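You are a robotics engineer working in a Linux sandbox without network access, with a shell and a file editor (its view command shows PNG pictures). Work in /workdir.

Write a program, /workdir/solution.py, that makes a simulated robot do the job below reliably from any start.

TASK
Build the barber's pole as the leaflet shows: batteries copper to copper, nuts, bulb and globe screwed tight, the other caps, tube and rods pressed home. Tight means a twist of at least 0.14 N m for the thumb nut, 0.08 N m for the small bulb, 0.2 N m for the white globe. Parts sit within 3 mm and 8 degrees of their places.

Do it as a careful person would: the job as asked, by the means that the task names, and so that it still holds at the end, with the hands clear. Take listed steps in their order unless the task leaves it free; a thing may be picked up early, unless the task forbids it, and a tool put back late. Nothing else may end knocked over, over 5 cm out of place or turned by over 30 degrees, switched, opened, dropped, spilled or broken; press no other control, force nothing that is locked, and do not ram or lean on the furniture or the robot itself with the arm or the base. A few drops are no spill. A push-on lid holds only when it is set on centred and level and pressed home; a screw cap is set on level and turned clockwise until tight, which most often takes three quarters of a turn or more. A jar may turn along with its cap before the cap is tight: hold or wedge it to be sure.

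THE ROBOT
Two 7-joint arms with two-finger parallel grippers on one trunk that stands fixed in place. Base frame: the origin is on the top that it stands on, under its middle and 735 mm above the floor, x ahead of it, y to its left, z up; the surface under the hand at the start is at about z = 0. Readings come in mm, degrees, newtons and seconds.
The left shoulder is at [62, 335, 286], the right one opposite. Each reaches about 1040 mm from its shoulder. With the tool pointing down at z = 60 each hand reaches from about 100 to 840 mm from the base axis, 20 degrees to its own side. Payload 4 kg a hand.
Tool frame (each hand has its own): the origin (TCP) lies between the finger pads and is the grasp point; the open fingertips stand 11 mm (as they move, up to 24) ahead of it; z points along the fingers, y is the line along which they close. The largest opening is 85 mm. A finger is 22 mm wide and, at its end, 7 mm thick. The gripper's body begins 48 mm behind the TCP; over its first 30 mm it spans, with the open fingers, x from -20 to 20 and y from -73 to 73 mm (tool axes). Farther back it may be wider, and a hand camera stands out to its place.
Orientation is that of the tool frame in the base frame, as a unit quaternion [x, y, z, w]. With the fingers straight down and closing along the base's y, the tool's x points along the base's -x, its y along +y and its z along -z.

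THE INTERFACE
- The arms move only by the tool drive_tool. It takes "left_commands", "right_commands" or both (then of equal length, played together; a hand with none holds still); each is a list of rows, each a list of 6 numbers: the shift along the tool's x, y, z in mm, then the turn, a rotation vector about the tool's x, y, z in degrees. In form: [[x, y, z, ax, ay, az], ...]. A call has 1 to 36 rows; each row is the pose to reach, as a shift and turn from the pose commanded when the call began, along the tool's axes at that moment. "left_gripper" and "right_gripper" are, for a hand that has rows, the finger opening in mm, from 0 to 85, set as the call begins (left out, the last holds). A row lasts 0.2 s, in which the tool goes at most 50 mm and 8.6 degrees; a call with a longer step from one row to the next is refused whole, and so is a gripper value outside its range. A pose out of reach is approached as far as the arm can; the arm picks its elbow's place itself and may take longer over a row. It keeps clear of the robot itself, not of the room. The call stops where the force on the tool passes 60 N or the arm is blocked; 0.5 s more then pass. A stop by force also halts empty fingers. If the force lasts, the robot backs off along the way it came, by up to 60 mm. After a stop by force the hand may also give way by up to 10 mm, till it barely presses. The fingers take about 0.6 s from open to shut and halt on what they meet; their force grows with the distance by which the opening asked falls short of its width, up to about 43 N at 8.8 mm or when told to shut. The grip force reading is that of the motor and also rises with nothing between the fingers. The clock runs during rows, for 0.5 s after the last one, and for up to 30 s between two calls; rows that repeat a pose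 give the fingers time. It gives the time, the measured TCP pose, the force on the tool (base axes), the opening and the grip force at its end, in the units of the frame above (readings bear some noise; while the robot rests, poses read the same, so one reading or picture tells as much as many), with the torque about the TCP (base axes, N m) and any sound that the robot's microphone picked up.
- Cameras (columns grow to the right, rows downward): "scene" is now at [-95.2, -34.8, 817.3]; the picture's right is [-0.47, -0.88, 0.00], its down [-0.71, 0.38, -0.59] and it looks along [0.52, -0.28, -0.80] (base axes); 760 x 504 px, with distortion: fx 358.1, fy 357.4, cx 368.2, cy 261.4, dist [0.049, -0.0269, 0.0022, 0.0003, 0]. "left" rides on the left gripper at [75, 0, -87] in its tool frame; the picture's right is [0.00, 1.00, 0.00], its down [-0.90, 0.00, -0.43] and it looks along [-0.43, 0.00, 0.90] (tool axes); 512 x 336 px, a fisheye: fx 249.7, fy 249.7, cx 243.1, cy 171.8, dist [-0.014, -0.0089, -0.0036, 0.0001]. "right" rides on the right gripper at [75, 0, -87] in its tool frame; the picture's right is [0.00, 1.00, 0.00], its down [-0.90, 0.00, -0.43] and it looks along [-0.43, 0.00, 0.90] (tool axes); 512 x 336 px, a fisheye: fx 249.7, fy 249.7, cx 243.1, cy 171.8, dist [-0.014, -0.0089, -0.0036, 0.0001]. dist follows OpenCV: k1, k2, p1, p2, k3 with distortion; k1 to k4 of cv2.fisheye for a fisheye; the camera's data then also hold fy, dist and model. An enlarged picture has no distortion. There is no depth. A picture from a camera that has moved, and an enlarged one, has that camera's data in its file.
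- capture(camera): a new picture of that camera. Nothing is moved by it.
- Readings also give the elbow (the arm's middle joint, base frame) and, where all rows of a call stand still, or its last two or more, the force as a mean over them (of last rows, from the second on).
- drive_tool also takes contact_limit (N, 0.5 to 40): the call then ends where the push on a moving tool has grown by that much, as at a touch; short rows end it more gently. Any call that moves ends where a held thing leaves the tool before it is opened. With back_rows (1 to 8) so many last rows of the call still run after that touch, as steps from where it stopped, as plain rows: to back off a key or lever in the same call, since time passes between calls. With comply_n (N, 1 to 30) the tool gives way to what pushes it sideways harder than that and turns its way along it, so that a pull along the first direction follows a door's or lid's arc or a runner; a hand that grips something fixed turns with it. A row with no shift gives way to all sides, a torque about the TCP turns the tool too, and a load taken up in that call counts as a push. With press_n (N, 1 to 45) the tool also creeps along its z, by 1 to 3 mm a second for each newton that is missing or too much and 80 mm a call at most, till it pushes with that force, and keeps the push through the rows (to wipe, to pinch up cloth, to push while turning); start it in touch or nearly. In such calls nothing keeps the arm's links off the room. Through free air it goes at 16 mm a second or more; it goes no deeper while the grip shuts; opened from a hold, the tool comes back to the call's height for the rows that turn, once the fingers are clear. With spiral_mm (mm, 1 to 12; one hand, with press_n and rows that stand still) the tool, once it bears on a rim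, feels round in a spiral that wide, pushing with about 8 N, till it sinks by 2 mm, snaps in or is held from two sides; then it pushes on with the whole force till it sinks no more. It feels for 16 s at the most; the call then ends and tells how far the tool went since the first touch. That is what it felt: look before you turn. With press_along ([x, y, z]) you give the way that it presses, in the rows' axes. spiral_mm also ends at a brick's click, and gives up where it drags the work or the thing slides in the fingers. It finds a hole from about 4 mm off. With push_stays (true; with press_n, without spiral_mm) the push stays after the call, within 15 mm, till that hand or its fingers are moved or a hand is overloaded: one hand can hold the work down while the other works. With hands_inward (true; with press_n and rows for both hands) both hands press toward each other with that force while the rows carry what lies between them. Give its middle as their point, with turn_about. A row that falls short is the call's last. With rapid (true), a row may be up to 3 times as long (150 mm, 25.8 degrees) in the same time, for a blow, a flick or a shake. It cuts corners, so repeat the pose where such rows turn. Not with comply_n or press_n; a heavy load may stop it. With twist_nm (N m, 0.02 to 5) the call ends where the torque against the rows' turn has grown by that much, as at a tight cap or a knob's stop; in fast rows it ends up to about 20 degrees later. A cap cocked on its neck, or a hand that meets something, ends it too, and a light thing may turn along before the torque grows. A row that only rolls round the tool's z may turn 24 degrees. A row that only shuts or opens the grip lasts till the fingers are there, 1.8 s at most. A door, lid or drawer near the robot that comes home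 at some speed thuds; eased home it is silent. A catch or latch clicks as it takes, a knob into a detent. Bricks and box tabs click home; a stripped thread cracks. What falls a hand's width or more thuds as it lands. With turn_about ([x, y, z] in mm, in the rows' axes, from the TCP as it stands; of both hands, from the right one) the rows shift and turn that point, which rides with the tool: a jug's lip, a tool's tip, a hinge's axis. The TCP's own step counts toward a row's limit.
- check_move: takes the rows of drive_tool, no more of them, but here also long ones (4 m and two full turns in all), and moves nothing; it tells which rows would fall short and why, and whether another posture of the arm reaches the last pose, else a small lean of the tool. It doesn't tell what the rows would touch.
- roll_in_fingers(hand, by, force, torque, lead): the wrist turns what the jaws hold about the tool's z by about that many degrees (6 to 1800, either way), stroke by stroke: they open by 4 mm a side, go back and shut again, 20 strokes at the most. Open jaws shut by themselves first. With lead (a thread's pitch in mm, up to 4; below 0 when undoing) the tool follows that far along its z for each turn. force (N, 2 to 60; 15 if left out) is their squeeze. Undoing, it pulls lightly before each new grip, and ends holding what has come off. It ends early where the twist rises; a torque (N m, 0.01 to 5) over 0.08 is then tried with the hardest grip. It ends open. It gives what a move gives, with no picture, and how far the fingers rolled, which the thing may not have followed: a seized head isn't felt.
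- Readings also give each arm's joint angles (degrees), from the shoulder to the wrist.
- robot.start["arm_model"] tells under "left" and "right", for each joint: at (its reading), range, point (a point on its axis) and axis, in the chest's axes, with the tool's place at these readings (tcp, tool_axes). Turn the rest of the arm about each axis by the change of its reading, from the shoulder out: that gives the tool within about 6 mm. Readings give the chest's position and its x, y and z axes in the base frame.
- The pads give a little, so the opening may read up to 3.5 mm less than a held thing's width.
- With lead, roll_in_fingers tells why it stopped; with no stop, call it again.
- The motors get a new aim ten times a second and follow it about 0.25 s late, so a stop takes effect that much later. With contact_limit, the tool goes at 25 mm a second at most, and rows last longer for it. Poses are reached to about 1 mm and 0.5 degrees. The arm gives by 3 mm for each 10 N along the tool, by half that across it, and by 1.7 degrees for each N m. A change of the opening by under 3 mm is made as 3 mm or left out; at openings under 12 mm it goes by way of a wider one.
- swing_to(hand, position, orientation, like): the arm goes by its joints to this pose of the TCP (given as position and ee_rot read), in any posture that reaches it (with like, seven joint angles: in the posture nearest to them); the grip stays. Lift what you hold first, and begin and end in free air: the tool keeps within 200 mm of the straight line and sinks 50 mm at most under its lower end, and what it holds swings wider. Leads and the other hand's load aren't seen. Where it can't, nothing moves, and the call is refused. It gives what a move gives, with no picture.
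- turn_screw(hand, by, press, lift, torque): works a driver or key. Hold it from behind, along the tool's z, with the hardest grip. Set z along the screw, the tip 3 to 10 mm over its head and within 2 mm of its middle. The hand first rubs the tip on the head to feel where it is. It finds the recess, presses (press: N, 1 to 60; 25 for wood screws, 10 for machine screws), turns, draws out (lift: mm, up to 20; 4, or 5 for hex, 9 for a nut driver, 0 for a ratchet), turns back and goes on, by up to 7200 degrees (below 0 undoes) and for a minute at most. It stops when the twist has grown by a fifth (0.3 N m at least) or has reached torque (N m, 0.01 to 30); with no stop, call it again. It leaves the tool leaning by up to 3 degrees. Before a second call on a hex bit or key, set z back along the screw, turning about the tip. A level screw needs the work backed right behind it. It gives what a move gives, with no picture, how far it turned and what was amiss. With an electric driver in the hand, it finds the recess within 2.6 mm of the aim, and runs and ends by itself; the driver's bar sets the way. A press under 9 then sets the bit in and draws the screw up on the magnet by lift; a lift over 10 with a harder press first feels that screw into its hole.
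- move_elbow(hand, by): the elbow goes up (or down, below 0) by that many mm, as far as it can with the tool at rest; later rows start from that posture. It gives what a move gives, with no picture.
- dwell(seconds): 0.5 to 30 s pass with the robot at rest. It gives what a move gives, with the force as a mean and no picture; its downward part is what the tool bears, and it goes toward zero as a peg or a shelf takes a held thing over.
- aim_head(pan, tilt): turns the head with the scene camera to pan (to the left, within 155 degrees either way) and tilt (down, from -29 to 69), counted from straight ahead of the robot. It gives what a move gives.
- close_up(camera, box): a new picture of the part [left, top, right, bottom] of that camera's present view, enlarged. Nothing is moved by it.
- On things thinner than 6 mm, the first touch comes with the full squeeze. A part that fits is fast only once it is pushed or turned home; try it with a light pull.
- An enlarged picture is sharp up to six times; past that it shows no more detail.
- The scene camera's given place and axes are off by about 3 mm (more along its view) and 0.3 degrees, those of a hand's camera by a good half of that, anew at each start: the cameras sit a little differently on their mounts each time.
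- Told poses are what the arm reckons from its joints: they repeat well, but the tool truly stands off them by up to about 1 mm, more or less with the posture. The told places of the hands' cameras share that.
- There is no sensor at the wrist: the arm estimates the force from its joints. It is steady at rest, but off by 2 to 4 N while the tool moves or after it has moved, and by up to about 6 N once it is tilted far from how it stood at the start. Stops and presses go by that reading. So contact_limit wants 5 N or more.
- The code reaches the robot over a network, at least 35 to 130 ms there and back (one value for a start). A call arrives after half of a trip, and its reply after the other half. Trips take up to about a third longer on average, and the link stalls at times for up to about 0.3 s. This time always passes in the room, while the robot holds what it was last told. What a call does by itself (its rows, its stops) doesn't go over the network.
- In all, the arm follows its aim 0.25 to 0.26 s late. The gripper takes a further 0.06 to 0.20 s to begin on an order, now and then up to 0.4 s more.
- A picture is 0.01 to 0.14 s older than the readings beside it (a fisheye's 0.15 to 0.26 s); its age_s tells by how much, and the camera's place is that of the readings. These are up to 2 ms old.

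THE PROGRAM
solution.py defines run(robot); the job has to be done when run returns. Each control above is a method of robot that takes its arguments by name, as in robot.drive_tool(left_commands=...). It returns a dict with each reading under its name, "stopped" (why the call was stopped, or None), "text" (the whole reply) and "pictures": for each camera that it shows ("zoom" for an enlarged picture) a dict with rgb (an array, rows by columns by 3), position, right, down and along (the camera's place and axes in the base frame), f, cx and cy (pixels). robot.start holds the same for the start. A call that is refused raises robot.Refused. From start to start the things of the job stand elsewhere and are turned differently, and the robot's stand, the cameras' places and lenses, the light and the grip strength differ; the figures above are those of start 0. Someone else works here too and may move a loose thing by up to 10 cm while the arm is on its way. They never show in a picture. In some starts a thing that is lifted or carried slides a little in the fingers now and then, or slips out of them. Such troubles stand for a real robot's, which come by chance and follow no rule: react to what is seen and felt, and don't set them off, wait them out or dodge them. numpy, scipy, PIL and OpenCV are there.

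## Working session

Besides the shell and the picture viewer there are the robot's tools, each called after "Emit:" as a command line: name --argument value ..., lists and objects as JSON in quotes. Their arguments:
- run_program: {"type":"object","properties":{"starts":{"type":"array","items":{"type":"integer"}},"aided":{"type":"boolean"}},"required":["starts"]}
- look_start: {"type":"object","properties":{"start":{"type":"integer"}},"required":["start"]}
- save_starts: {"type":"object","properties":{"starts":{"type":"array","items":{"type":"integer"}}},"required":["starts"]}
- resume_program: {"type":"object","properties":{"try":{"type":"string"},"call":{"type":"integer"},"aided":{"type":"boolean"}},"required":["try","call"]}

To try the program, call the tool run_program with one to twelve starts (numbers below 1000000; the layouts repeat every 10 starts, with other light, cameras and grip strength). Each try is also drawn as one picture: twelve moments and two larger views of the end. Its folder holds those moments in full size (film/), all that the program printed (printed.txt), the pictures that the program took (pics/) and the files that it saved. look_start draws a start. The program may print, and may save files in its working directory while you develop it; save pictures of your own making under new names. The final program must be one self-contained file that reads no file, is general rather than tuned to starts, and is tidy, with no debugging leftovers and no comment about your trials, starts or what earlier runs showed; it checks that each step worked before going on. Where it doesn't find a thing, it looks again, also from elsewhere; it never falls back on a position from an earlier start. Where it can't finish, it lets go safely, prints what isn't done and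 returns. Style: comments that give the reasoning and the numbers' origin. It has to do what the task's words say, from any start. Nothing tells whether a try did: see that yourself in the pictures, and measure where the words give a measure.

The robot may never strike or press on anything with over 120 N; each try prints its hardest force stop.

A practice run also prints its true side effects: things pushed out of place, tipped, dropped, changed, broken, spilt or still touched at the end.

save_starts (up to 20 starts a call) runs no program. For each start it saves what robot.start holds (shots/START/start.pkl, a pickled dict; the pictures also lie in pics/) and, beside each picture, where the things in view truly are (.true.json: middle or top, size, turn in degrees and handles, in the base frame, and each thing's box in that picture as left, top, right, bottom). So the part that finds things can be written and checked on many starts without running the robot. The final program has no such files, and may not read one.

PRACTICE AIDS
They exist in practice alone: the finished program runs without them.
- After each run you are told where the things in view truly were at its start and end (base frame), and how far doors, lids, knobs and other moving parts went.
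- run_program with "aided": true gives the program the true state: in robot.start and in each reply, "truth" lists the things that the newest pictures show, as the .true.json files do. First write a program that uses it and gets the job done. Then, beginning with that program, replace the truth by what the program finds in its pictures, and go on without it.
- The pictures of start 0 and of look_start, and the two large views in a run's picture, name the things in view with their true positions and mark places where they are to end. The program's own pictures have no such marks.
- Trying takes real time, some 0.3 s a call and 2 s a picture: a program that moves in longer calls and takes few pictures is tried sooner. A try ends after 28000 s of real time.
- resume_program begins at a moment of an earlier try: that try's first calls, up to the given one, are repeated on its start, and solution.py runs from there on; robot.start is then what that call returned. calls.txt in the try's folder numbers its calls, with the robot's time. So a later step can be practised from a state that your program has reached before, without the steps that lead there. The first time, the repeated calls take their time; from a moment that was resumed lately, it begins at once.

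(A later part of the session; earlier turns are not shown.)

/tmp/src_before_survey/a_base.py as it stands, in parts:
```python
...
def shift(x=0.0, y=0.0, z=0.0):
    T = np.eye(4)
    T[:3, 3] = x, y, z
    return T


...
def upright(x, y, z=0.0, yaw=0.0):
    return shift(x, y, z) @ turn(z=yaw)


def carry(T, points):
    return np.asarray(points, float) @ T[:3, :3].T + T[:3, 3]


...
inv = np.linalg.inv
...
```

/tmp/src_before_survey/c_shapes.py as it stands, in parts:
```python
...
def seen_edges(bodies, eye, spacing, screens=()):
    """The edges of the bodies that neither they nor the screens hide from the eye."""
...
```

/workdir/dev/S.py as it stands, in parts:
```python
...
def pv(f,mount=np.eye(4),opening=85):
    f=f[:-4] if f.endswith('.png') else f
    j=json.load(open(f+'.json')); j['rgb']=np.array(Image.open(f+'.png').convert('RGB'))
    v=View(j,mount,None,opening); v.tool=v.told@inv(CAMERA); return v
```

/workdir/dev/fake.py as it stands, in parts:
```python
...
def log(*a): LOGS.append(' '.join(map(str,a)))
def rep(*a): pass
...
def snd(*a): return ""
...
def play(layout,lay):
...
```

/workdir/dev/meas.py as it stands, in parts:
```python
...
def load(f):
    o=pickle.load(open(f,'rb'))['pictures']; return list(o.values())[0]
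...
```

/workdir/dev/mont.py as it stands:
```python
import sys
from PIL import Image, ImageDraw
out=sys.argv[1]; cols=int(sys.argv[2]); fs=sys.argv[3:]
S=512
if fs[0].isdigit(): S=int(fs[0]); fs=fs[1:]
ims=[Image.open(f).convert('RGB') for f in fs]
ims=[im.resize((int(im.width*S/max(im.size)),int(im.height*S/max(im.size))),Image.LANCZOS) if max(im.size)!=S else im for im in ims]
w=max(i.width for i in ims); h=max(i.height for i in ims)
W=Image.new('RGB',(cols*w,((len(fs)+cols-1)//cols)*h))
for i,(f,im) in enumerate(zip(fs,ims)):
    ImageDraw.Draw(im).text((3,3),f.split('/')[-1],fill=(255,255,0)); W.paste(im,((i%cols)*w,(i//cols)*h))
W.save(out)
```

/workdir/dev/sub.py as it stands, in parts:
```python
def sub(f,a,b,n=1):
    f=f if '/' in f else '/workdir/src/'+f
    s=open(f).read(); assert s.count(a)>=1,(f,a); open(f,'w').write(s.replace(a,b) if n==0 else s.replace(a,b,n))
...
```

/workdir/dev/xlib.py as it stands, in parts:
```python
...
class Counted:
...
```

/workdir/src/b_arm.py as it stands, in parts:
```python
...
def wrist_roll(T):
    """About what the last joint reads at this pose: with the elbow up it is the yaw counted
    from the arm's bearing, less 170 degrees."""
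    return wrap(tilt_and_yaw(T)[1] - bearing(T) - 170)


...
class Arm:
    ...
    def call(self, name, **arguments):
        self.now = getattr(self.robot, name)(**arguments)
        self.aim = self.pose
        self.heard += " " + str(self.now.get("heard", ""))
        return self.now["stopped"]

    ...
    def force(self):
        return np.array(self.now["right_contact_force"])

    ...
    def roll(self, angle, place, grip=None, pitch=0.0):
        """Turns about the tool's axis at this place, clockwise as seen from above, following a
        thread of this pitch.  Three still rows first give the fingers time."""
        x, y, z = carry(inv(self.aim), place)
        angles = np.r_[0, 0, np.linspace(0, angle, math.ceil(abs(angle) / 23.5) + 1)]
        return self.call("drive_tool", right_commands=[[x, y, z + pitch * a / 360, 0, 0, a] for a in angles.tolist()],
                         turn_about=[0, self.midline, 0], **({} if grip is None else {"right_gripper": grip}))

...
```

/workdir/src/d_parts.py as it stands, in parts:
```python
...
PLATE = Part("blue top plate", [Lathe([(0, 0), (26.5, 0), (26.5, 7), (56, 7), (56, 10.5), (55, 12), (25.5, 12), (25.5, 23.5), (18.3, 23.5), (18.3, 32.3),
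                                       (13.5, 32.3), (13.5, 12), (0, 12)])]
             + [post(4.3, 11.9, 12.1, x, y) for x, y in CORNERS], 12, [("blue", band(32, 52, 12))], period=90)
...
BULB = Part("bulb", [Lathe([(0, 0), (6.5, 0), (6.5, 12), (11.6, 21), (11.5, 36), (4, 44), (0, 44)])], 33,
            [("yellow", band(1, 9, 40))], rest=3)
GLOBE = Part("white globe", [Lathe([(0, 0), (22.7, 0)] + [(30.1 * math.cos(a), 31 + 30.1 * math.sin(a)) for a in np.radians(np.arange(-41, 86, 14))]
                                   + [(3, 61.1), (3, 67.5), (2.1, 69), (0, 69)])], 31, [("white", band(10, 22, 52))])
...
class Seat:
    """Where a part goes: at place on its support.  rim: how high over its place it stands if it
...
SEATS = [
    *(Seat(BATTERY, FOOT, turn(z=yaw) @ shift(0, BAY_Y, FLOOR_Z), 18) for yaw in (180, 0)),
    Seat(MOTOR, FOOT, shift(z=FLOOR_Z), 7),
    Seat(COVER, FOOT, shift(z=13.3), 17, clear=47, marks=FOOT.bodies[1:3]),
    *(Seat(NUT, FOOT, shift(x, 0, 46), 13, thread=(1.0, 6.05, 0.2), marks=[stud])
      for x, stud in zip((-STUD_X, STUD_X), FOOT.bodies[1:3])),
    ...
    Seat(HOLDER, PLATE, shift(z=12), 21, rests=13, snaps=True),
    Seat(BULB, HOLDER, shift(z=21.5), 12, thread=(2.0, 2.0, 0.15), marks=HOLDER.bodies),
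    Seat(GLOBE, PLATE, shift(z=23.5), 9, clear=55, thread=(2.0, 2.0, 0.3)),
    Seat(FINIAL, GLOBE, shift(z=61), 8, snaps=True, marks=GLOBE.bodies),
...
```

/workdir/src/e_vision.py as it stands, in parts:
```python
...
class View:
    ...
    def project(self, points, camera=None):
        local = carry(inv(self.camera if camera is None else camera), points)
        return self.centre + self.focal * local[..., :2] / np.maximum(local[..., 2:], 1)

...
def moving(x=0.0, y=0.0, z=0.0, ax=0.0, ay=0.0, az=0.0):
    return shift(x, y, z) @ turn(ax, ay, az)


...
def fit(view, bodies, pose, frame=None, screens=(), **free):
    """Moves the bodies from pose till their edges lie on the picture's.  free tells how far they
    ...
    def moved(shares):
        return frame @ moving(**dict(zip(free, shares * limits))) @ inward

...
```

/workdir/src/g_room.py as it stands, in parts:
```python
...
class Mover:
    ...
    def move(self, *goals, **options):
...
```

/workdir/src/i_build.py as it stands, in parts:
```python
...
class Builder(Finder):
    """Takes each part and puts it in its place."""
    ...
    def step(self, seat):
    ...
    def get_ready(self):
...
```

```bash
cd /workdir; cat src/i_build.py; cat dev/xlib.py dev/mk.sh dev/fake.py
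```

```text
# ----------------------------------------------------------------------------- building

class Builder(Finder):
    """Takes each part and puts it in its place."""

    # ---- taking

    def plan(self, thing, goal):
        """The best pair of tool poses: one that takes the thing, and one that has it at the goal."""
        part, hold = thing.part, HOLDS[thing.part]
        points, boxes = self.obstacles(thing), hand_boxes(hold.open, hold.width) + hand_boxes(hold.width, hold.width)
        anyway = range(0, 360, 10)
        goals = [goal @ turn(z=yaw) for yaw in anyway] if part.period == 0 else [goal]
        roll, best = wrist_roll(self.arm.aim), (math.inf, None, None)

        def cost(pose, rise):
            if not (reachable(pose) and reachable(shift(z=rise) @ pose)):
                return math.inf
            lowest = min(carry(pose, [[x, 0, tip_reach(hold.width)] for x in (-11, 11)])[:, 2])
            gap = clearance([pose, shift(z=26) @ pose], boxes, points[points[:, 2] > lowest - 1])
            return 100 / (gap + 0.1) ** 2 + 150 / (gap + 5) + (wrist_roll(pose) / 90) ** 2

        def blind(pose):        # the camera has to see a rod's lower end, so it stays outside the tube
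            return part is ROD and pose[:2, 0] @ (goal - self.built(COVER)[0].pose)[:2, 3] < 0

        for lean in (0, 8, -8, 16, -16, 24, -24, 32, -32):
            if best[0] < 3 * abs(lean):
                break
            # Leaning lowers one corner of the fingertips, which are 22 mm wide.
            tips = shift(z=hold.tips + 11 * abs(math.sin(math.radians(lean))))
            tool = DOWN @ turn(y=lean) @ shift(x=-hold.aside, z=-tip_reach(hold.width))
            puts = None
            for grip in (tips @ turn(z=yaw) @ tool for yaw in hold.yaws or anyway):
                if puts is None or part.period:
                    puts = [(cost(at @ grip, 40), at @ grip) for at in goals if not blind(at @ grip)]
                taking, first = cost(thing.pose @ grip, 100), wrist_roll(thing.pose @ grip)
                for putting, put in puts:
                    total = taking + putting + 3 * abs(lean) + (abs(first - roll) + abs(wrist_roll(put) - first)) / 30
                    if total < best[0]:
                        best = total, thing.pose @ grip, put
        if best[0] > 400:
            raise Trouble(f"the hand cannot get at {thing}")
        log(' plan %.0f' % best[0], 'lean %.0f' % np.linalg.norm(tilt_and_yaw(best[1])[0]), 'rolls %.0f %.0f' % (wrist_roll(best[1]), wrist_roll(best[2])))
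        return best[1:]

    def take(self, thing, goal):
        """Picks the thing up.  Returns the goal, turned as suits the grip if the part is round."""
        arm, part, hold = self.arm, thing.part, HOLDS[thing.part]
        self.locate(thing, tilt_and_yaw(self.plan(thing, goal)[0])[1])
        grasp, put = self.plan(thing, goal)
        self.travel(backed(grasp, grasp[2, 3] + part.height - hold.tips + 18), grip=hold.open)
        view = self.eyes.picture(carry(thing.pose, [0, 0, part.level - part.rest]), min(part.radius + 16, 70))
        pose, score = fit(view, part.bodies, thing.pose, frame=arm.pose, y=2, z=4)
        log(' still there %.2f' % score, (pose - thing.pose)[:3, 3].round(1))
        if self.move(grasp, step=8, contact_limit=8) and arm.pose[2, 3] > grasp[2, 3] + 2.5:
            raise Trouble(f"the fingers met something on their way down to {thing}")
        if abs(arm.fingers(hold.shut) - hold.width) > 3.5:
            raise Trouble(f"the fingers did not get hold of {thing}")
        held = inv(arm.pose) @ thing.pose
        # The fingers bring the part's axis into the plane midway between them.
        x, y, z = carry(held, [0, 0, hold.tips + 8])
        thing.held = shift(x, 0, z) @ turn(x=math.degrees(math.atan(held[1, 2] / held[2, 2]))) @ shift(-x, -y, -z) @ held
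        goal = put @ inv(grasp) @ thing.pose
        seen = self.in_hand(thing, thing.held, 4)
        thing.seen = shift(y=-arm.gauge((seen - thing.held)[1, 3])) @ seen
        self.move(shift(z=hold.draw + 15) @ arm.aim, step=20)
        return goal

    def in_hand(self, thing, guess, reach):
        """The thing's pose in the tool's frame, as the camera has it."""
        tool, part = self.arm.pose, thing.part
        view = self.eyes.picture(carry(tool @ guess, [0, 0, HOLDS[part].tips + 8]), min(part.radius + 16, 70))
        pose, score = fit(view, part.bodies, tool @ guess, frame=tool, x=3, y=1.5, z=reach)
        log(' in hand %.2f' % score, (inv(tool) @ pose - thing.held)[:3, 3].round(1), 'w', self.arm.opening)
        return inv(tool) @ pose

    def mind_slide(self, thing):
        """Compares the thing in the hand with how it looked when taken, which cancels the errors of
        shape and camera; a change under 1.2 mm is noise.  Across the fingers the picture itself
        counts, since the seat was measured with the same camera."""
        seen = self.in_hand(thing, thing.seen, 9)
        x, _, z = (seen - thing.seen)[:3, 3]
        if math.hypot(x, z) > 1.2:
            thing.held, thing.seen = shift(x, 0, z) @ thing.held, seen
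        if thing.part is not ROD:
            thing.held = shift(y=(seen - thing.held)[1, 3]) @ thing.held

    # ---- putting

    def over(self, thing, goal):
        """How high the thing in the hand still stands over its goal."""
        return (self.arm.pose @ thing.held)[2, 3] - goal[2, 3]

    def steer(self, rod, seat, goal):
        """A rod pivots in the fingers, and half a degree puts its end beside the socket.  From
        14 mm up, its end shows well against the socket's dark bore.  Returns the socket's pose."""
        arm, grip = self.arm, HOLDS[ROD].tips + 12
        for _ in range(4):
            tool = arm.pose
            view = self.eyes.picture(carry(goal, [0, 0, seat.rim]), 25)
            pose = tool @ rod.held
            goal, clear = fit(view, [post(8.3, 0, 9.5, bore=5.2)], goal, x=4, y=4,
                              screens=[post(5.8, 0, 160).moved(inv(goal) @ pose)])
            # The near edge of the bore looks like the rod's end: search short of it first.
            tries = [fit(view, [post(5, 0, 6)], tool @ shift(x=x) @ rod.held, frame=tool, screens=[post(5.8, 5, 160)], x=reach, y=3)
                     for x, reach in ((-2.5, 5.5), (6, 3))]
            end, score = tries[0] if tries[0][1] > 0.4 else max(tries, key=lambda entry: entry[1])
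            x, y, _ = (inv(pose) @ end)[:3, 3]
            log(' steer %.2f %.2f' % (clear, score), (inv(tool) @ end - rod.held)[:2, 3].round(1), (end - goal)[:2, 3].round(1))
            if min(clear, score) < 0.25:
                raise Trouble("the rod's end or its socket does not show")
            rod.held = rod.held @ shift(z=grip) @ turn(math.degrees(y / grip), math.degrees(-x / grip)) @ shift(z=-grip)
            arm.aim = tool
            if apart(end, goal) < 2 and math.hypot(x, y) < 1.5:
                break
            self.move(shift(z=seat.rim + 14) @ goal @ inv(rod.held))
        return goal

    def press(self, force, rows=6, **options):
        return self.after(self.arm.play([self.arm.aim] * rows, press_n=force,
                                        press_along=(-self.arm.aim[2, :3]).tolist(), **options))

    def set_on(self, thing, seat, goal):
        """Brings the thing over its goal and lowers it till it bears there.  Returns the goal."""
        self.travel(shift(z=seat.clear + 14) @ goal @ inv(thing.held))
        for _ in range(4 if thing.part is ROD else 2):
            self.mind_slide(thing)
            if thing.part is ROD:
                goal = self.steer(thing, seat, goal)
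            tool = goal @ inv(thing.held)
            if seat.clear > seat.rim:
                self.move(shift(z=seat.clear + 5) @ tool, shift(z=seat.rim + 5) @ tool, step=5, contact_limit=8)
            else:
                self.move(shift(z=seat.rim + 5) @ tool)
            self.move(shift(z=seat.rests - 2.5) @ tool, step=2, contact_limit=6)
            rep(self.arm, thing.held, goal, 'touch')
            if self.over(thing, goal) > seat.rests + 2.5 and thing.part is not ROD:
                self.press(12, rows=3, spiral_mm=4)
                rep(self.arm, thing.held, goal, 'spiral')
            if self.over(thing, goal) < seat.rests + 2.5:
                return goal
            self.move(shift(z=seat.clear + 14) @ tool, step=15)
        raise Trouble(f"{thing} does not go into its place")

    def push_home(self, thing, goal):
        """Push fits take up to 24 N, and the force reads up to 6 N off."""
        for force in (16, 24, 32):
            if "snap" not in self.arm.heard:
                self.press(force)
                rep(self.arm, thing.held, goal, 'press%d' % force)

    def let_go(self, thing):
        thing.pose, thing.held = self.arm.pose @ thing.held, None
        self.arm.fingers(HOLDS[thing.part].width + 9)

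    def free_rolls(self, tool, thing):
        """The widest range of the wrist's roll in which the hand touches nothing round this pose."""
        hold, points = HOLDS[thing.part], self.obstacles(thing)
        points = points[points[:, 2] > tool[2, 3] - tip_reach(hold.width)]
        boxes, rolls = hand_boxes(hold.width + 9, hold.width), range(-140, 141, 10)
        clear = [clearance([tool @ turn(z=wrist_roll(tool) - roll)], boxes, points) > 4 for roll in rolls]
        runs = [[roll for roll, _ in run] for free, run in itertools.groupby(zip(rolls, clear), lambda pair: pair[1]) if free]
        widest = max(runs, key=len, default=[0])
        if len(widest) < 5:
            raise Trouble(f"there is no room to turn {thing}")
        return widest[0], widest[-1]

    def screw(self, thing, seat):
        """Turns the thing down stroke by stroke, from where it rests on its thread."""
        arm, hold = self.arm, HOLDS[thing.part]
        pitch, turns, twist = seat.thread
        x, y, z = thing.pose[:3, 3]
        tool = shift(x, y, z + hold.tips) @ DOWN @ shift(z=-tip_reach(hold.width))
        low, high = self.free_rolls(tool, thing)
        log(' rolls', low, high)
        self.move(tool @ turn(z=wrist_roll(tool) - wrist_roll(arm.aim)))
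        for done in np.arange(0, turns * 360, high - low):
            place = tool[:3, 3] - [0, 0, pitch * done / 360]
            arm.roll(wrist_roll(arm.pose) - high, place, grip=hold.width + 9)
            arm.roll(high - low, place, grip=hold.shut, pitch=pitch)
            rep(arm, inv(tool) @ thing.pose, thing.pose, 'turn Mz %.2f' % arm.now['right_ft_torque'][2])
        arm.fingers(hold.width + 9)
        arm.roll(wrist_roll(arm.pose) - min(high, (low + high) / 2 + 60), place)
        for _ in range(3):
            stopped = arm.call("roll_in_fingers", hand="right", by=150, force=15, torque=twist, lead=pitch)
            rep(arm, inv(tool) @ thing.pose, thing.pose, 'roll')
            if stopped:
                break

    def inspect(self, thing, goal):
        """Draws back, and looks whether the thing sits at its goal."""
        arm, part = self.arm, thing.part
        self.move(backed(arm.aim, goal[2, 3] + part.height + 45))
        view = self.eyes.picture(carry(goal, [0, 0, max(part.height - 20, part.height / 2)]), part.radius + 20)
        pose, score = fit(view, part.bodies, goal, frame=arm.pose, screens=self.screens(goal, thing), y=2, z=9)
        log(' inspect %.2f' % score, (pose - goal)[:3, 3].round(1), tru(arm, rep.name, goal))

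    def mount(self, thing, seat):
        arm, support = self.arm, self.built(seat.support)[0]
        if self.carried:
            yaw = yaw_of(thing.pose)
            goal = self.sight(seat, tilt_and_yaw(arm.aim)[1])
            goal = nearest(goal, thing.part, yaw) if thing.part.period else upright(*goal[:3, 3], yaw)
        else:
            rough = nearest(support.pose @ seat.place, thing.part, thing.laid)
            goal = self.sight(seat, tilt_and_yaw(self.plan(thing, rough)[1])[1])
            goal = self.take(thing, nearest(goal, thing.part, thing.laid))
        arm.heard = ""
        goal = self.set_on(thing, seat, goal)
        if seat.snaps:
            self.push_home(thing, goal)
        self.let_go(thing)
        if seat.thread:
            self.screw(thing, seat)
        thing.pose = goal
        self.inspect(thing, goal)
        thing.built = True

    def step(self, seat):
        thing = next(thing for thing in self.things if thing.part is seat.part and not thing.built)
        rep.name = NAMES[thing.part]
        for attempt in range(4):
            log('==', SEATS.index(seat), thing, '#%d t%.0f' % (self.arm.robot.n, self.arm.now['clock']))
            try:
                return self.mount(thing, seat)
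            except Trouble as trouble:
                log('TROUBLE', trouble, thing.pose[:3, 3].round(), tru(self.arm, rep.name, thing.pose))
                print(trouble)
                if not self.carried:
                    self.arm.fingers(HOLDS[thing.part].open + 6)
                    thing.pose = upright(*thing.pose[:2, 3], thing.part.rest, yaw_of(thing.pose))
                self.arm.go(shift(z=40) @ self.arm.aim)
        raise Trouble(f"{thing} could not be put in its place")

    def get_ready(self):
        arm = self.arm
        arm.park_left()
        arm.go(backed(arm.aim, 400))
        arm.swing(self.survey_pose(*self.SURVEY[0]))
        self.take_stock()
        foot, cover = (next(thing for thing in self.things if thing.part is part) for part in (FOOT, COVER))
        foot.laid, foot.built = cover.laid, True        # the foot is the same both ways round
        self.calibrate(foot)


import pickle, json, time
class Counted:
    def __init__(s, robot): s._r=robot; s.n=0; s.start=robot.start; s.Refused=robot.Refused
    def __getattr__(s, k):
        f=getattr(s._r,k)
        def g(**kw):
            r=f(**kw); s.n+=1; return r
        return g
def keep(v,name):
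    pickle.dump(dict(position=v.told[:3,3], right=v.told[:3,0], down=v.told[:3,1], along=v.told[:3,2], f=v.focal, cx=v.centre[0], cy=v.centre[1], rgb=v.rgb),open(name+'.pkl','wb'))
LOG=open('log.txt','w')
def log(*a): print(*a,file=LOG,flush=True)
def tru(a,name,near=None):
    ts=[t for t in a.now.get('truth',[]) if name in t['name']]
    if near is not None: ts=sorted(ts,key=lambda t:np.hypot(t['centre'][0]-near[0,3],t['centre'][1]-near[1,3]))[:1]
    return ' '.join('T(%d %d z%d y%d t%d)'%(*t['centre'][:2],t['foot_top_z'][0],t['yaw'],t['tilt']) for t in ts)
def snd(a): return [l for l in a.now['text'].split('\n') if not l.startswith(('left_','right_','chest','head','clock','right joints','left joints'))]
NAMES={KNOB:'switch cap',DISC:'disc',DRUM:'drum',TUBE:'tube',ROD:'rod',PLATE:'crown',HOLDER:'holder',BULB:'bulb',GLOBE:'globe',FINIAL:'finial',SIGN:'sign',NUT:'nut',COVER:'cover',MOTOR:'motor',BATTERY:'battery'}
def rep(a,held,goal,label):
    n=a.now; s=' | '.join(s.replace('the right tool went since the first touch','went').replace('(right hand)','')[:64] for s in snd(a) if 'changed by as much' not in s)
    log(' ',label,'#%d'%a.robot.n,(a.pose@held-goal)[:3,3].round(1),'F%.0f'%n['right_contact_force'][2],tru(a,rep.name,goal),s)
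rep.name='zz'
#!/bin/bash
# mk.sh experiment.py  -> solution.py
cd /workdir; cat src/[a-y]_*.py dev/xlib.py $1 > solution.py; python -m py_compile solution.py && wc -l solution.py
from S import *
import S
G=vars(S)
LOGS=[]
def log(*a): LOGS.append(' '.join(map(str,a)))
def rep(*a): pass
def tru(*a): return ''
def snd(*a): return ""
G.update(snd=snd,log=log,rep=rep,tru=tru,NAMES={p:p.name for p in KIT})
PARTS={p.name:p for p in KIT}
class Fake:
    class Refused(Exception): pass
    def __init__(s,layout):
        s.start=pickle.load(open(f'/workdir/shots/{layout}/start.pkl','rb')); s.now=dict(s.start); s.n=0
        s.T=shift(*s.now['right_position']); s.T[:3,:3]=Rotation.from_quat(s.now['right_ee_rot']).as_matrix(); s.w=85; s.t=0; s.b=None; s.worst={}; s.label=''; s.high=0
    def reply(s,**k):
        s.n+=1; s.now=dict(s.now,right_position=s.T[:3,3].tolist(),right_ee_rot=Rotation.from_matrix(s.T[:3,:3]).as_quat().tolist(),right_grip_width=s.w,stopped=None,clock=s.t,heard='',text=''); s.now.update(k); return s.now
    def drive_tool(s,right_commands=None,left_commands=None,right_gripper=None,**k):
        if right_commands is None: return s.reply()
        assert len(right_commands)<=36
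        if right_gripper is not None:
            s.w=right_gripper
            for t in s.b.things:
                if t.part in HOLDS:
                    h=HOLDS[t.part]; pose=s.T@t.held if t.held is not None else t.pose
                    if np.linalg.norm(carry(pose,[0,0,h.tips])-carry(s.T,[0,0,tip_reach(h.width)]))<12: s.w=max(s.w,h.width)
        last=np.eye(4); T0=s.T
        for r in right_commands:
            M=moving(*r); d=inv(last)@M; rv=rotvec(d); last=M
            assert np.linalg.norm(d[:3,3])<=50.01,d
            assert np.linalg.norm(rv)<=8.61 or (np.linalg.norm(rv[:2])<.1 and abs(rv[2])<=24),rv
            s.T=T0@M; s.t+=0.2 if 'contact_limit' not in k else max(.2,np.linalg.norm(d[:3,3])/25)
            if not reachable(s.T) and s.label and not 145<=abs(wrist_roll(s.T))<150: s.worst[s.label+' unreach']=1; log('    UNREACH',s.T[:3,3].round(),'roll %.0f'%wrist_roll(s.T),'span %.0f'%np.linalg.norm(carry(s.T,[0,0,-WRIST_BACK])-SHOULDER))
            if np.linalg.norm(d[:3,3])>9 and s.b.things:
                near=[t for t in s.b.things if t.held is None and apart(t.pose,s.T)<12 and not t.built]
                g=s.b.gap([s.T],s.w,s.b.obstacles(*near)); s.worst[s.label]=min(s.worst.get(s.label,99),g)
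                if g<4.5: log('    TIGHT %.1f'%g,s.T[:3,3].round(),'w %.0f'%s.w,bool(s.b.carried),[t.part.name for t in s.b.things if t.held is None and t not in near and s.b.gap([s.T],s.w,carry(t.pose,t.part.cloud))<4.5])
        s.t+=0.5
        return s.reply(heard='snap' if 'press_n' in k else '')
    def swing_to(s,hand,position,orientation,like):
        s.T=shift(*position); s.T[:3,:3]=Rotation.from_quat(orientation).as_matrix(); return s.reply()
    def roll_in_fingers(s,**k): s.t+=8; return s.reply(stopped='the twist at the wrist rose to the torque asked for')
class V:
    def __init__(s,eye): s.eye=eye
def play(layout,lay):
    G.update(fit=lambda v,b,p,**k:(p,.9),fit_mount=lambda v,b,p:(np.eye(4),p))
    Eyes.picture=lambda s,p,h:V((s.arm.pose@CAMERA)[:3,3])
    def search(v,part,centre,radius,count=4,rest=None):
        return [(0.9,upright(x,y,part.rest,w)) for n,x,y,w in lay if n==part.name and math.hypot(x-centre[0],y-centre[1])<radius]
    G['search']=search
    r=Fake(layout); b=Builder(r); r.b=b; b.get_ready()
    for k,seat in enumerate(SEATS):
        r.label='%d'%k; b.step(seat)
    return r
if __name__=='__main__':
    L=json.load(open('layouts.json'))
    for l in sys.argv[1:]:
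        t=time.time(); LOGS.clear()
        try:
            r=play(int(l),L[l]); print(l,'cpu %.0f sim %.0f calls %d'%(time.time()-t,r.t,r.n),{k:round(v) for k,v in r.worst.items() if v<9})
        except Trouble as x: print(l,'TROUBLE',x)
        print('   ',' | '.join(s.strip() for s in LOGS if s.startswith(' rolls') or (s.startswith(' plan') and (' lean 0' not in s or int(s.split()[1])>45))))
        open(f'/tmp/fake{l}.log','w').write('\n'.join(LOGS))
```

```bash
cd /workdir; ls runs/028_start41 runs/028_start41/film; ls runs/028_start41/pics | tail -30; tail -30 runs/028_start41/calls.txt | cut -c1-200; cat runs/028_start41/printed.txt; tail -12 runs/028_start48/calls.txt | cut -c1-300; ls runs | tail
```

```text
runs/028_start41:
calls.txt
film
film.png
layout.json
log.txt
on16.pkl
on17.pkl
pics
printed.txt
solution.py

runs/028_start41/film:
00_0s.png
01_22s.png
02_32s.png
03_79s.png
04_93s.png
05_110s.png
06_126s.png
07_150s.png
08_171s.png
09_206s.png
10_235s.png
11_274s.png
121_zoom.json
121_zoom.png
123_zoom.json
123_zoom.png
126_zoom.json
126_zoom.png
129_zoom.json
129_zoom.png
132_zoom.json
132_zoom.png
137_zoom.json
137_zoom.png
144_zoom.json
144_zoom.png
146_zoom.json
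146_zoom.png
152_zoom.json
152_zoom.png
154_zoom.json
154_zoom.png
160_zoom.json
160_zoom.png
162_zoom.json
162_zoom.png
168_zoom.json
168_zoom.png
170_zoom.json
170_zoom.png
173_zoom.json
173_zoom.png
117 214.7 s drive_tool
118 216.2 s drive_tool
119 219.9 s drive_tool
120 220.0 s close_up
121 223.7 s drive_tool
122 223.8 s close_up
123 225.3 s drive_tool
124 229.8 s drive_tool
125 231.3 s drive_tool
126 235.1 s drive_tool
127 235.2 s close_up
128 238.9 s drive_tool
129 239.0 s close_up
130 240.5 s drive_tool
131 245.4 s drive_tool
132 247.1 s drive_tool
133 250.8 s drive_tool
134 250.9 s close_up
135 254.7 s drive_tool
136 254.8 s close_up
137 256.2 s drive_tool
138 261.4 s drive_tool
139 263.1 s drive_tool
140 266.8 s drive_tool
141 266.8 s close_up
142 270.6 s drive_tool
143 270.7 s close_up
144 272.3 s drive_tool
145 273.5 s drive_tool
146 273.6 s close_up
47 100.6 s drive_tool
48 102.4 s drive_tool
49 104.2 s drive_tool
50 105.2 s drive_tool
51 106.4 s drive_tool
52 107.4 s drive_tool
53 109.6 s drive_tool
54 110.6 s drive_tool
55 112.9 s drive_tool
56 113.9 s drive_tool
57 116.2 s drive_tool
58 117.2 s drive_tool
024_start20
024_start30
025_start40
026_start21
026_start23
026_start27
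027_start31
027_start38
028_start41
028_start48
```

```bash
cd /workdir; python - <<'E'
import json
L=json.load(open('dev/layouts.json')); L['8']=json.load(open('runs/028_start48/layout.json')); json.dump(L,open('dev/layouts.json','w')); print(sorted(L))
E
cd runs/028_start41/pics; ls *.png | tail -26 | tr '\n' ' '; python /workdir/dev/mont.py /tmp/m.png 6 300 $(ls *zoom.png | tail -24)
```

```text
['0', '1', '2', '3', '4', '5', '6', '7', '8', '9']
075_zoom.png 080_zoom.png 087_zoom.png 090_zoom.png 096_zoom.png 099_zoom.png 105_zoom.png 107_zoom.png 113_zoom.png 115_zoom.png 119_zoom.png 121_zoom.png 123_zoom.png 126_zoom.png 129_zoom.png 132_zoom.png 137_zoom.png 144_zoom.png 146_zoom.png 152_zoom.png 154_zoom.png 160_zoom.png 162_zoom.png 168_zoom.png 170_zoom.png 173_zoom.png 
```

View /tmp/m.png

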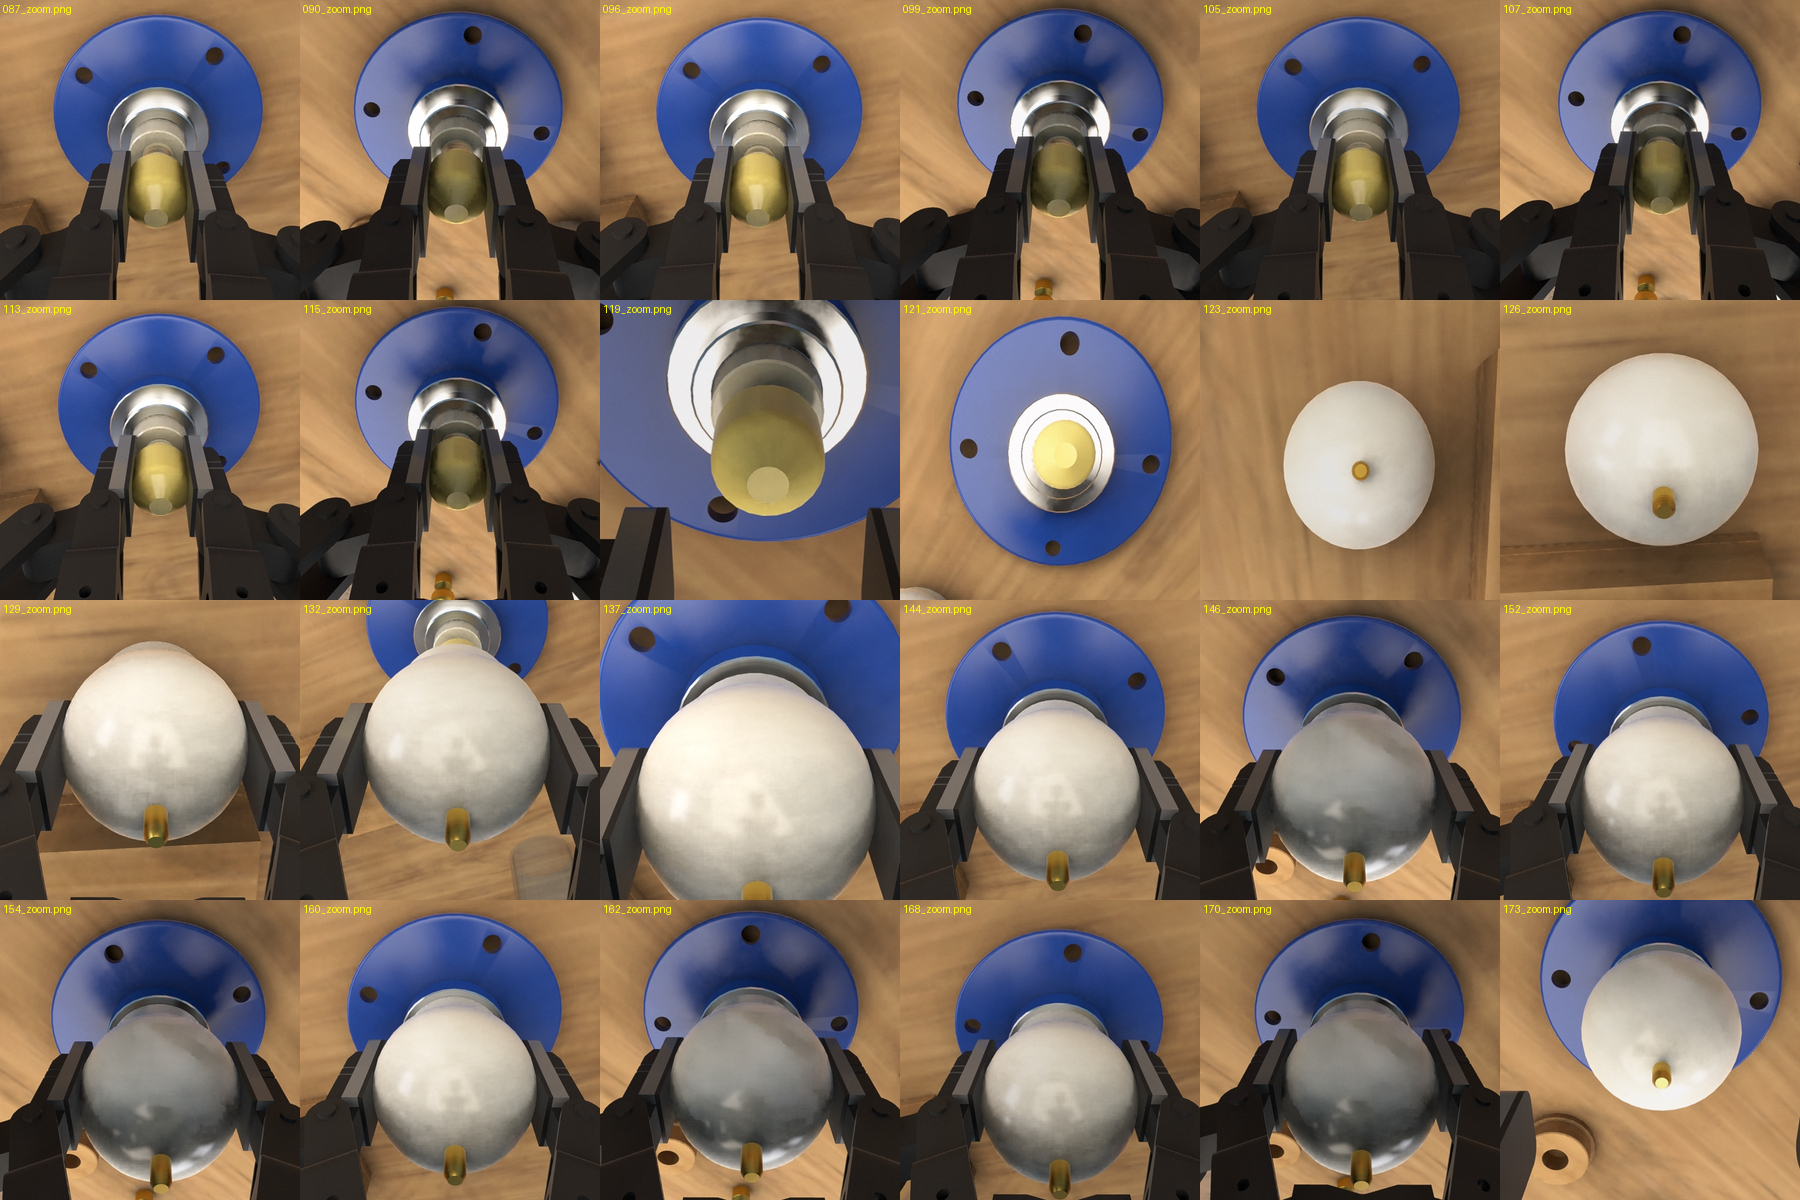

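```bash
cd /workdir/dev; cat S.py; cat > t19.py <<'E'
from S import *
import glob
d='/workdir/runs/028_start41/pics/'
M=moving(-0.4,0.18,0.71,0.16,0.06,-0.66)
P=upright(335.5,-95.7,0,43)
out=[]
for n,part,z0 in [(x,BULB,33.5+3) for x in (80,87,90,96,99,105,107,113,115,119)]+[(x,GLOBE,27) for x in (137,144,146,152,154,160,162,168,170,173)]:
    v=pv(d+'%03d_zoom.png'%n); v.camera=v.told@M
    if n==80 or n==137: pass
    Q,s=fit(v,PLATE.bodies[:1],P,x=6,y=6,screens=[b.moved(shift(z=z0)) for b in part.bodies])
    if s>0.2: P=Q
    T,s2=fit(v,part.bodies,P@shift(z=z0),z=8)
    print(n,part.name,'plate',P[:2,3].round(1),'%.2f'%s,'z %.1f %.2f'%(T[2,3],s2))
    im=v.rgb.copy()
    for bodies,pose in ((PLATE.bodies[:1],P),(part.bodies,T)):
        pts,_=seen_edges(bodies,carry(inv(pose),v.eye),1.0)
        for u in v.project(carry(pose,pts)): cv2.circle(im,(int(u[0]),int(u[1])),1,(0,255,0),-1)
    cv2.imwrite('/tmp/q%03d.png'%n,im[...,::-1])
E
python t19.py; python mont.py /tmp/m.png 4 450 /tmp/q080.png /tmp/q087.png /tmp/q115.png /tmp/q119.png /tmp/q137.png /tmp/q144.png /tmp/q170.png /tmp/q173.png
```

```text
import glob,sys,pickle,json,time,os
sys.path.insert(0,'/workdir/dev')
for _f in sorted(glob.glob('/workdir/src/[a-y]_*.py')): exec(compile(open(_f).read(),_f,'exec'))
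from PIL import Image
from meas import tile
TN={'iron pole foot':FOOT,'gear motor':MOTOR,'round battery':BATTERY,'red pole cover':COVER,'striped drum':DRUM,'open sign':SIGN,'thumb nut':NUT,'ribbed switch cap':KNOB,'drive disc':DISC,'clear tube':TUBE,'guard rod':ROD}
def truth(s):
    return [(TN[t['name']],np.array(t['centre']),t['yaw']) for t in json.load(open(f'/workdir/shots/{s%10}/pics/000_scene.true.json'))['things']]
def zl(f,mount=np.eye(4)):
    return View(pickle.load(open(f,'rb'))['pictures']['zoom'],mount)
def draw(view,bodies,pose,im=None,S=1,screens=()):
    if im is None: im=cv2.resize(view.rgb,None,fx=S,fy=S,interpolation=cv2.INTER_CUBIC)
    P,D=seen_edges(bodies,carry(inv(pose),view.eye),max(3*view.pixel(pose[:3,3]),.8),list(screens)+view.fingers(pose))
    for u in view.project(carry(pose,P)): cv2.circle(im,(int(((u[0]+.5)*S-.5)*16),int(((u[1]+.5)*S-.5)*16)),10,(0,255,0),-1,cv2.LINE_AA,4)
    return im
def pv(f,mount=np.eye(4),opening=85):
    f=f[:-4] if f.endswith('.png') else f
    j=json.load(open(f+'.json')); j['rgb']=np.array(Image.open(f+'.png').convert('RGB'))
    v=View(j,mount,None,opening); v.tool=v.told@inv(CAMERA); return v
80 bulb plate [334.8 -95.4] 0.59 z 38.6 0.64
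87 bulb plate [335.9 -97.2] 0.57 z 38.7 0.54
90 bulb plate [333.6 -95.9] 0.55 z 37.6 0.52
96 bulb plate [335.2 -98. ] 0.55 z 36.4 0.48
99 bulb plate [333.1 -96.7] 0.53 z 35.8 0.46
105 bulb plate [334.7 -97.8] 0.57 z 34.4 0.54
107 bulb plate [332.9 -96.3] 0.53 z 33.9 0.50
113 bulb plate [336.2 -97.1] 0.56 z 33.4 0.60
115 bulb plate [334.4 -97.3] 0.53 z 33.0 0.53
119 bulb plate [334.1 -98.1] 0.63 z 33.5 0.55
137 white globe plate [335.5 -97.5] 0.62 z 29.9 0.71
144 white globe plate [337.  -97.5] 0.71 z 29.1 0.66
146 white globe plate [335.3 -97.9] 0.69 z 28.5 0.52
152 white globe plate [ 334.1 -101.3] 0.70 z 27.3 0.67
154 white globe plate [332.6 -96. ] 0.68 z 26.5 0.61
160 white globe plate [336.  -97.6] 0.70 z 25.3 0.68
162 white globe plate [335.7 -99.4] 0.68 z 24.7 0.69
168 white globe plate [ 331.  -102.7] 0.69 z 24.2 0.68
170 white globe plate [332.7 -96.3] 0.67 z 24.4 0.71
173 white globe plate [332.8 -96.8] 0.73 z 24.4 0.86
```

View /tmp/m.png

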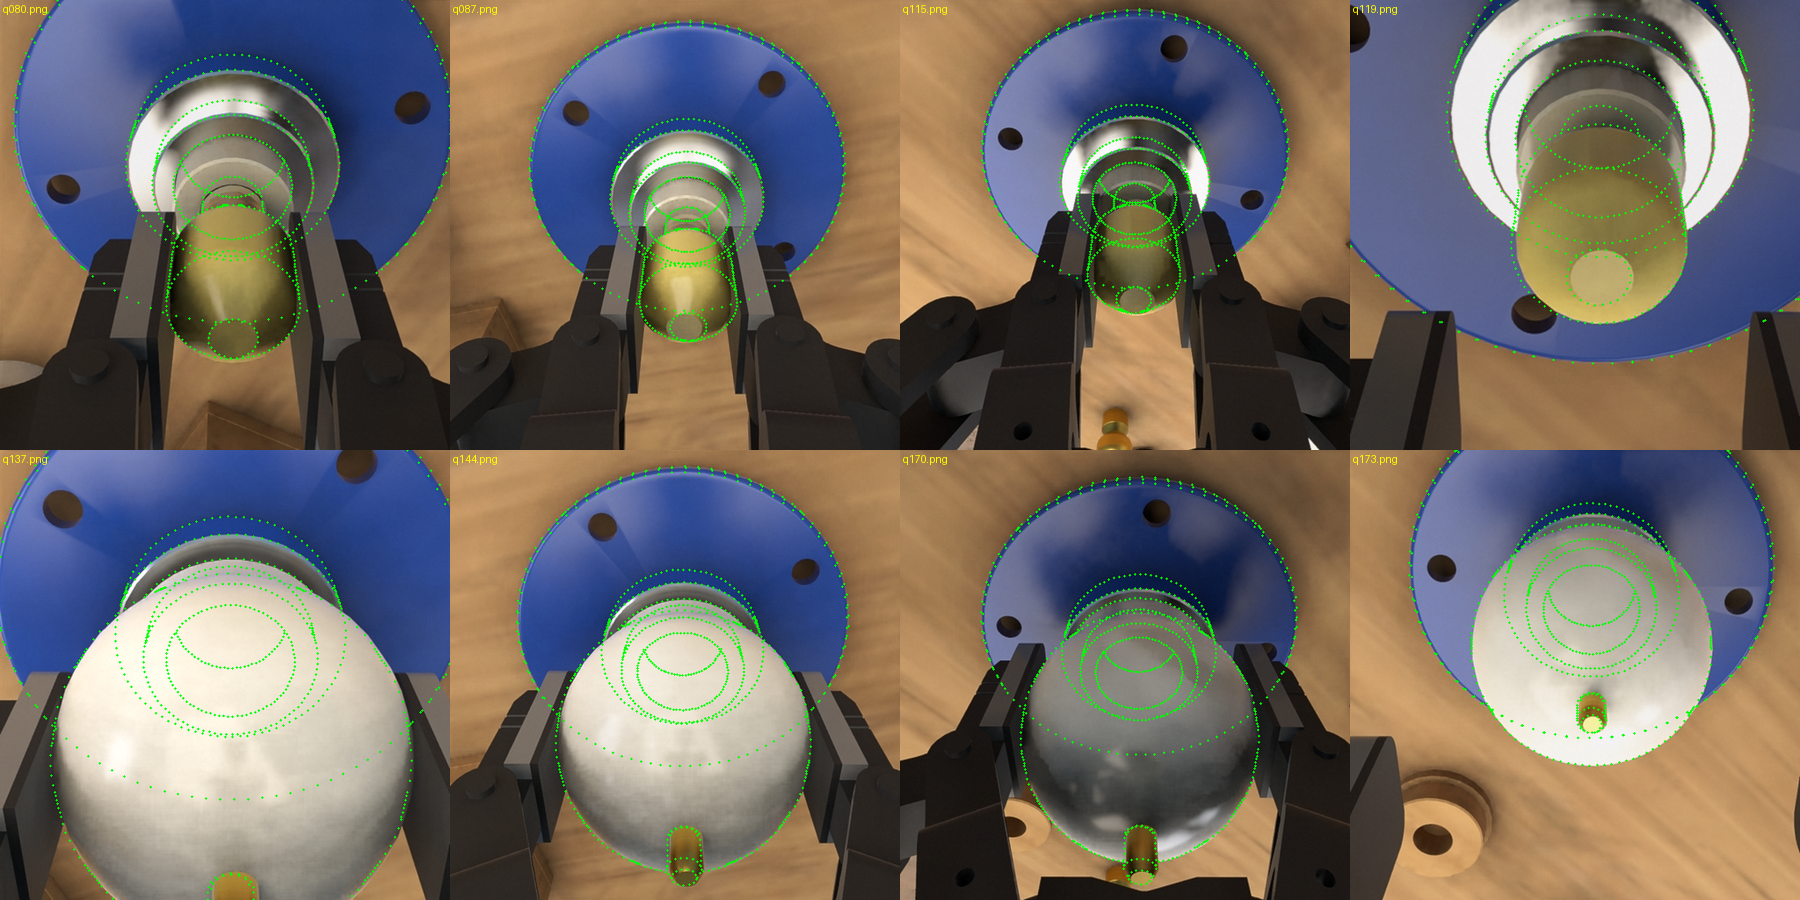

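```bash
cd /workdir; cat dev/sub.py; python - <<'E'
import sys; sys.path.insert(0,'dev')
from sub import *
sub('src/d_parts.py','thread=(2.0, 2.0, 0.15)','thread=(2.8, 2.0, 0.13)')
sub('src/d_parts.py','Seat(GLOBE, PLATE, shift(z=23.5), 9, clear=55, thread=(2.0, 2.0, 0.3))','Seat(GLOBE, PLATE, shift(z=24), 9, clear=55, thread=(3.0, 2.0, 0.3))')
sub('src/i_build.py','''    def let_go(self, thing):
        thing.pose, thing.held = self.arm.pose @ thing.held, None
''','''    def ease(self):
        """After a push the arm's aim lies deeper than the tool, by 0.3 mm for each newton."""
        if self.arm.force[2] > 5:
            self.arm.play([shift(z=0.3 * (self.arm.force[2] - 3)) @ self.arm.aim])
            self.arm.aim = self.arm.pose

    def let_go(self, thing):
        self.ease()
        rep(self.arm, thing.held, thing.pose, 'eased')
        thing.pose, thing.held = self.arm.pose @ thing.held, None
''')
sub('src/i_build.py','''                return goal
            self.move(shift(z=seat.clear + 14) @ tool, step=15)''','''                return goal
            self.ease()
            self.move(shift(z=seat.clear + 14) @ tool, step=15)''')
sub('src/i_build.py','''        for done in np.arange(0, turns * 360, high - low):
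            place = tool[:3, 3] - [0, 0, pitch * done / 360]
            arm.roll(wrist_roll(arm.pose) - high, place, grip=hold.width + 9)
            arm.roll(high - low, place, grip=hold.shut, pitch=pitch)
''','''        quick = (turns - 0.3) * 360
        stroke = quick / math.ceil(quick / (high - low))
        for done in np.arange(0, quick - 1, stroke):
            place = tool[:3, 3] - [0, 0, pitch * done / 360]
            arm.roll(wrist_roll(arm.pose) - (low + high + stroke) / 2, place, grip=hold.width + 9)
            arm.roll(stroke, place, grip=hold.shut, pitch=pitch)
''')
sub('src/i_build.py','''        arm.roll(wrist_roll(arm.pose) - min(high, (low + high) / 2 + 60), place)
        for _ in range(3):
            stopped = arm.call("roll_in_fingers", hand="right", by=150, force=15, torque=twist, lead=pitch)
            rep(arm, inv(tool) @ thing.pose, thing.pose, 'roll')
            if stopped:
                break
''','''        arm.roll(wrist_roll(arm.pose) - min(high, (low + high) / 2 + 60), tool[:3, 3] - [0, 0, pitch * quick / 360])
        stops = 0
        for _ in range(6):
            stopped = arm.call("roll_in_fingers", hand="right", by=300, force=15, torque=twist, lead=pitch)
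            rep(arm, inv(tool) @ thing.pose, thing.pose, 'roll')
            log('    ', snd(arm), arm.now['clock'], {k: v for k, v in arm.now.items() if 'roll' in k})
            stops = stops + 1 if stopped else 0
            if stops == 2:
                break
''')
E
cat > x/full.py <<'E'
def run(robot):
    b=Builder(Counted(robot))
    try:
        b.get_ready()
        for seat in SEATS: b.step(seat)
        b.move(shift(z=60)@b.arm.aim)
        log('DONE', b.arm.now['clock'])
    except Trouble as x:
        print('trouble',x); log('GAVE UP',x)
E
dev/mk.sh x/full.py; cd dev; sed -i 's/^G.update(snd=snd/G.update(snd=snd/' fake.py; python fake.py 8 1
```

```text
def sub(f,a,b,n=1):
    f=f if '/' in f else '/workdir/src/'+f
    s=open(f).read(); assert s.count(a)>=1,(f,a); open(f,'w').write(s.replace(a,b) if n==0 else s.replace(a,b,n))
def between(f,a,b,new):
    f=f if '/' in f else '/workdir/src/'+f
    s=open(f).read(); i=s.index(a); j=len(s) if b is None else s.index(b,i+1); open(f,'w').write(s[:i]+new+s[j:])
1406 solution.py
8 cpu 16 sim 724 calls 329 {'3': 6, '4': 5, '5': 5, '6': 6, '7': 5, '9': 0, '10': 4, '11': 6, '12': 6, '13': 6, '15': 6, '16': 6, '17': 0, '18': 5, '19': 0}
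    rolls -140 140 | rolls -140 140 | rolls -140 140 | rolls -140 140 | plan 114 lean 32 rolls -14 26 | plan 114 lean 32 rolls -14 26 | plan 112 lean 32 rolls -14 26
1 cpu 19 sim 742 calls 333 {'3': 6, '4': 5, '5': 5, '6': 6, '7': 5, '9': 0, '10': 1, '11': 6, '12': 6, '13': 8, '15': 6, '16': 6, '17': 0, '18': 5, '19': 0}
    rolls -140 140 | rolls -140 140 | plan 32 lean 8 rolls 63 62 | plan 32 lean 8 rolls 63 62 | plan 32 lean 8 rolls 63 62 | plan 66 lean 16 rolls 15 15 | plan 65 lean 16 rolls 15 15 | plan 69 lean 16 rolls 15 15 | plan 70 lean 0 rolls -105 -144 | plan 67 lean 0 rolls -105 -144 | plan 66 lean 0 rolls -115 -144 | rolls -140 140 | rolls -140 140 | plan 115 lean 32 rolls -17 33 | plan 114 lean 32 rolls -17 33 | plan 112 lean 32 rolls -17 33
```

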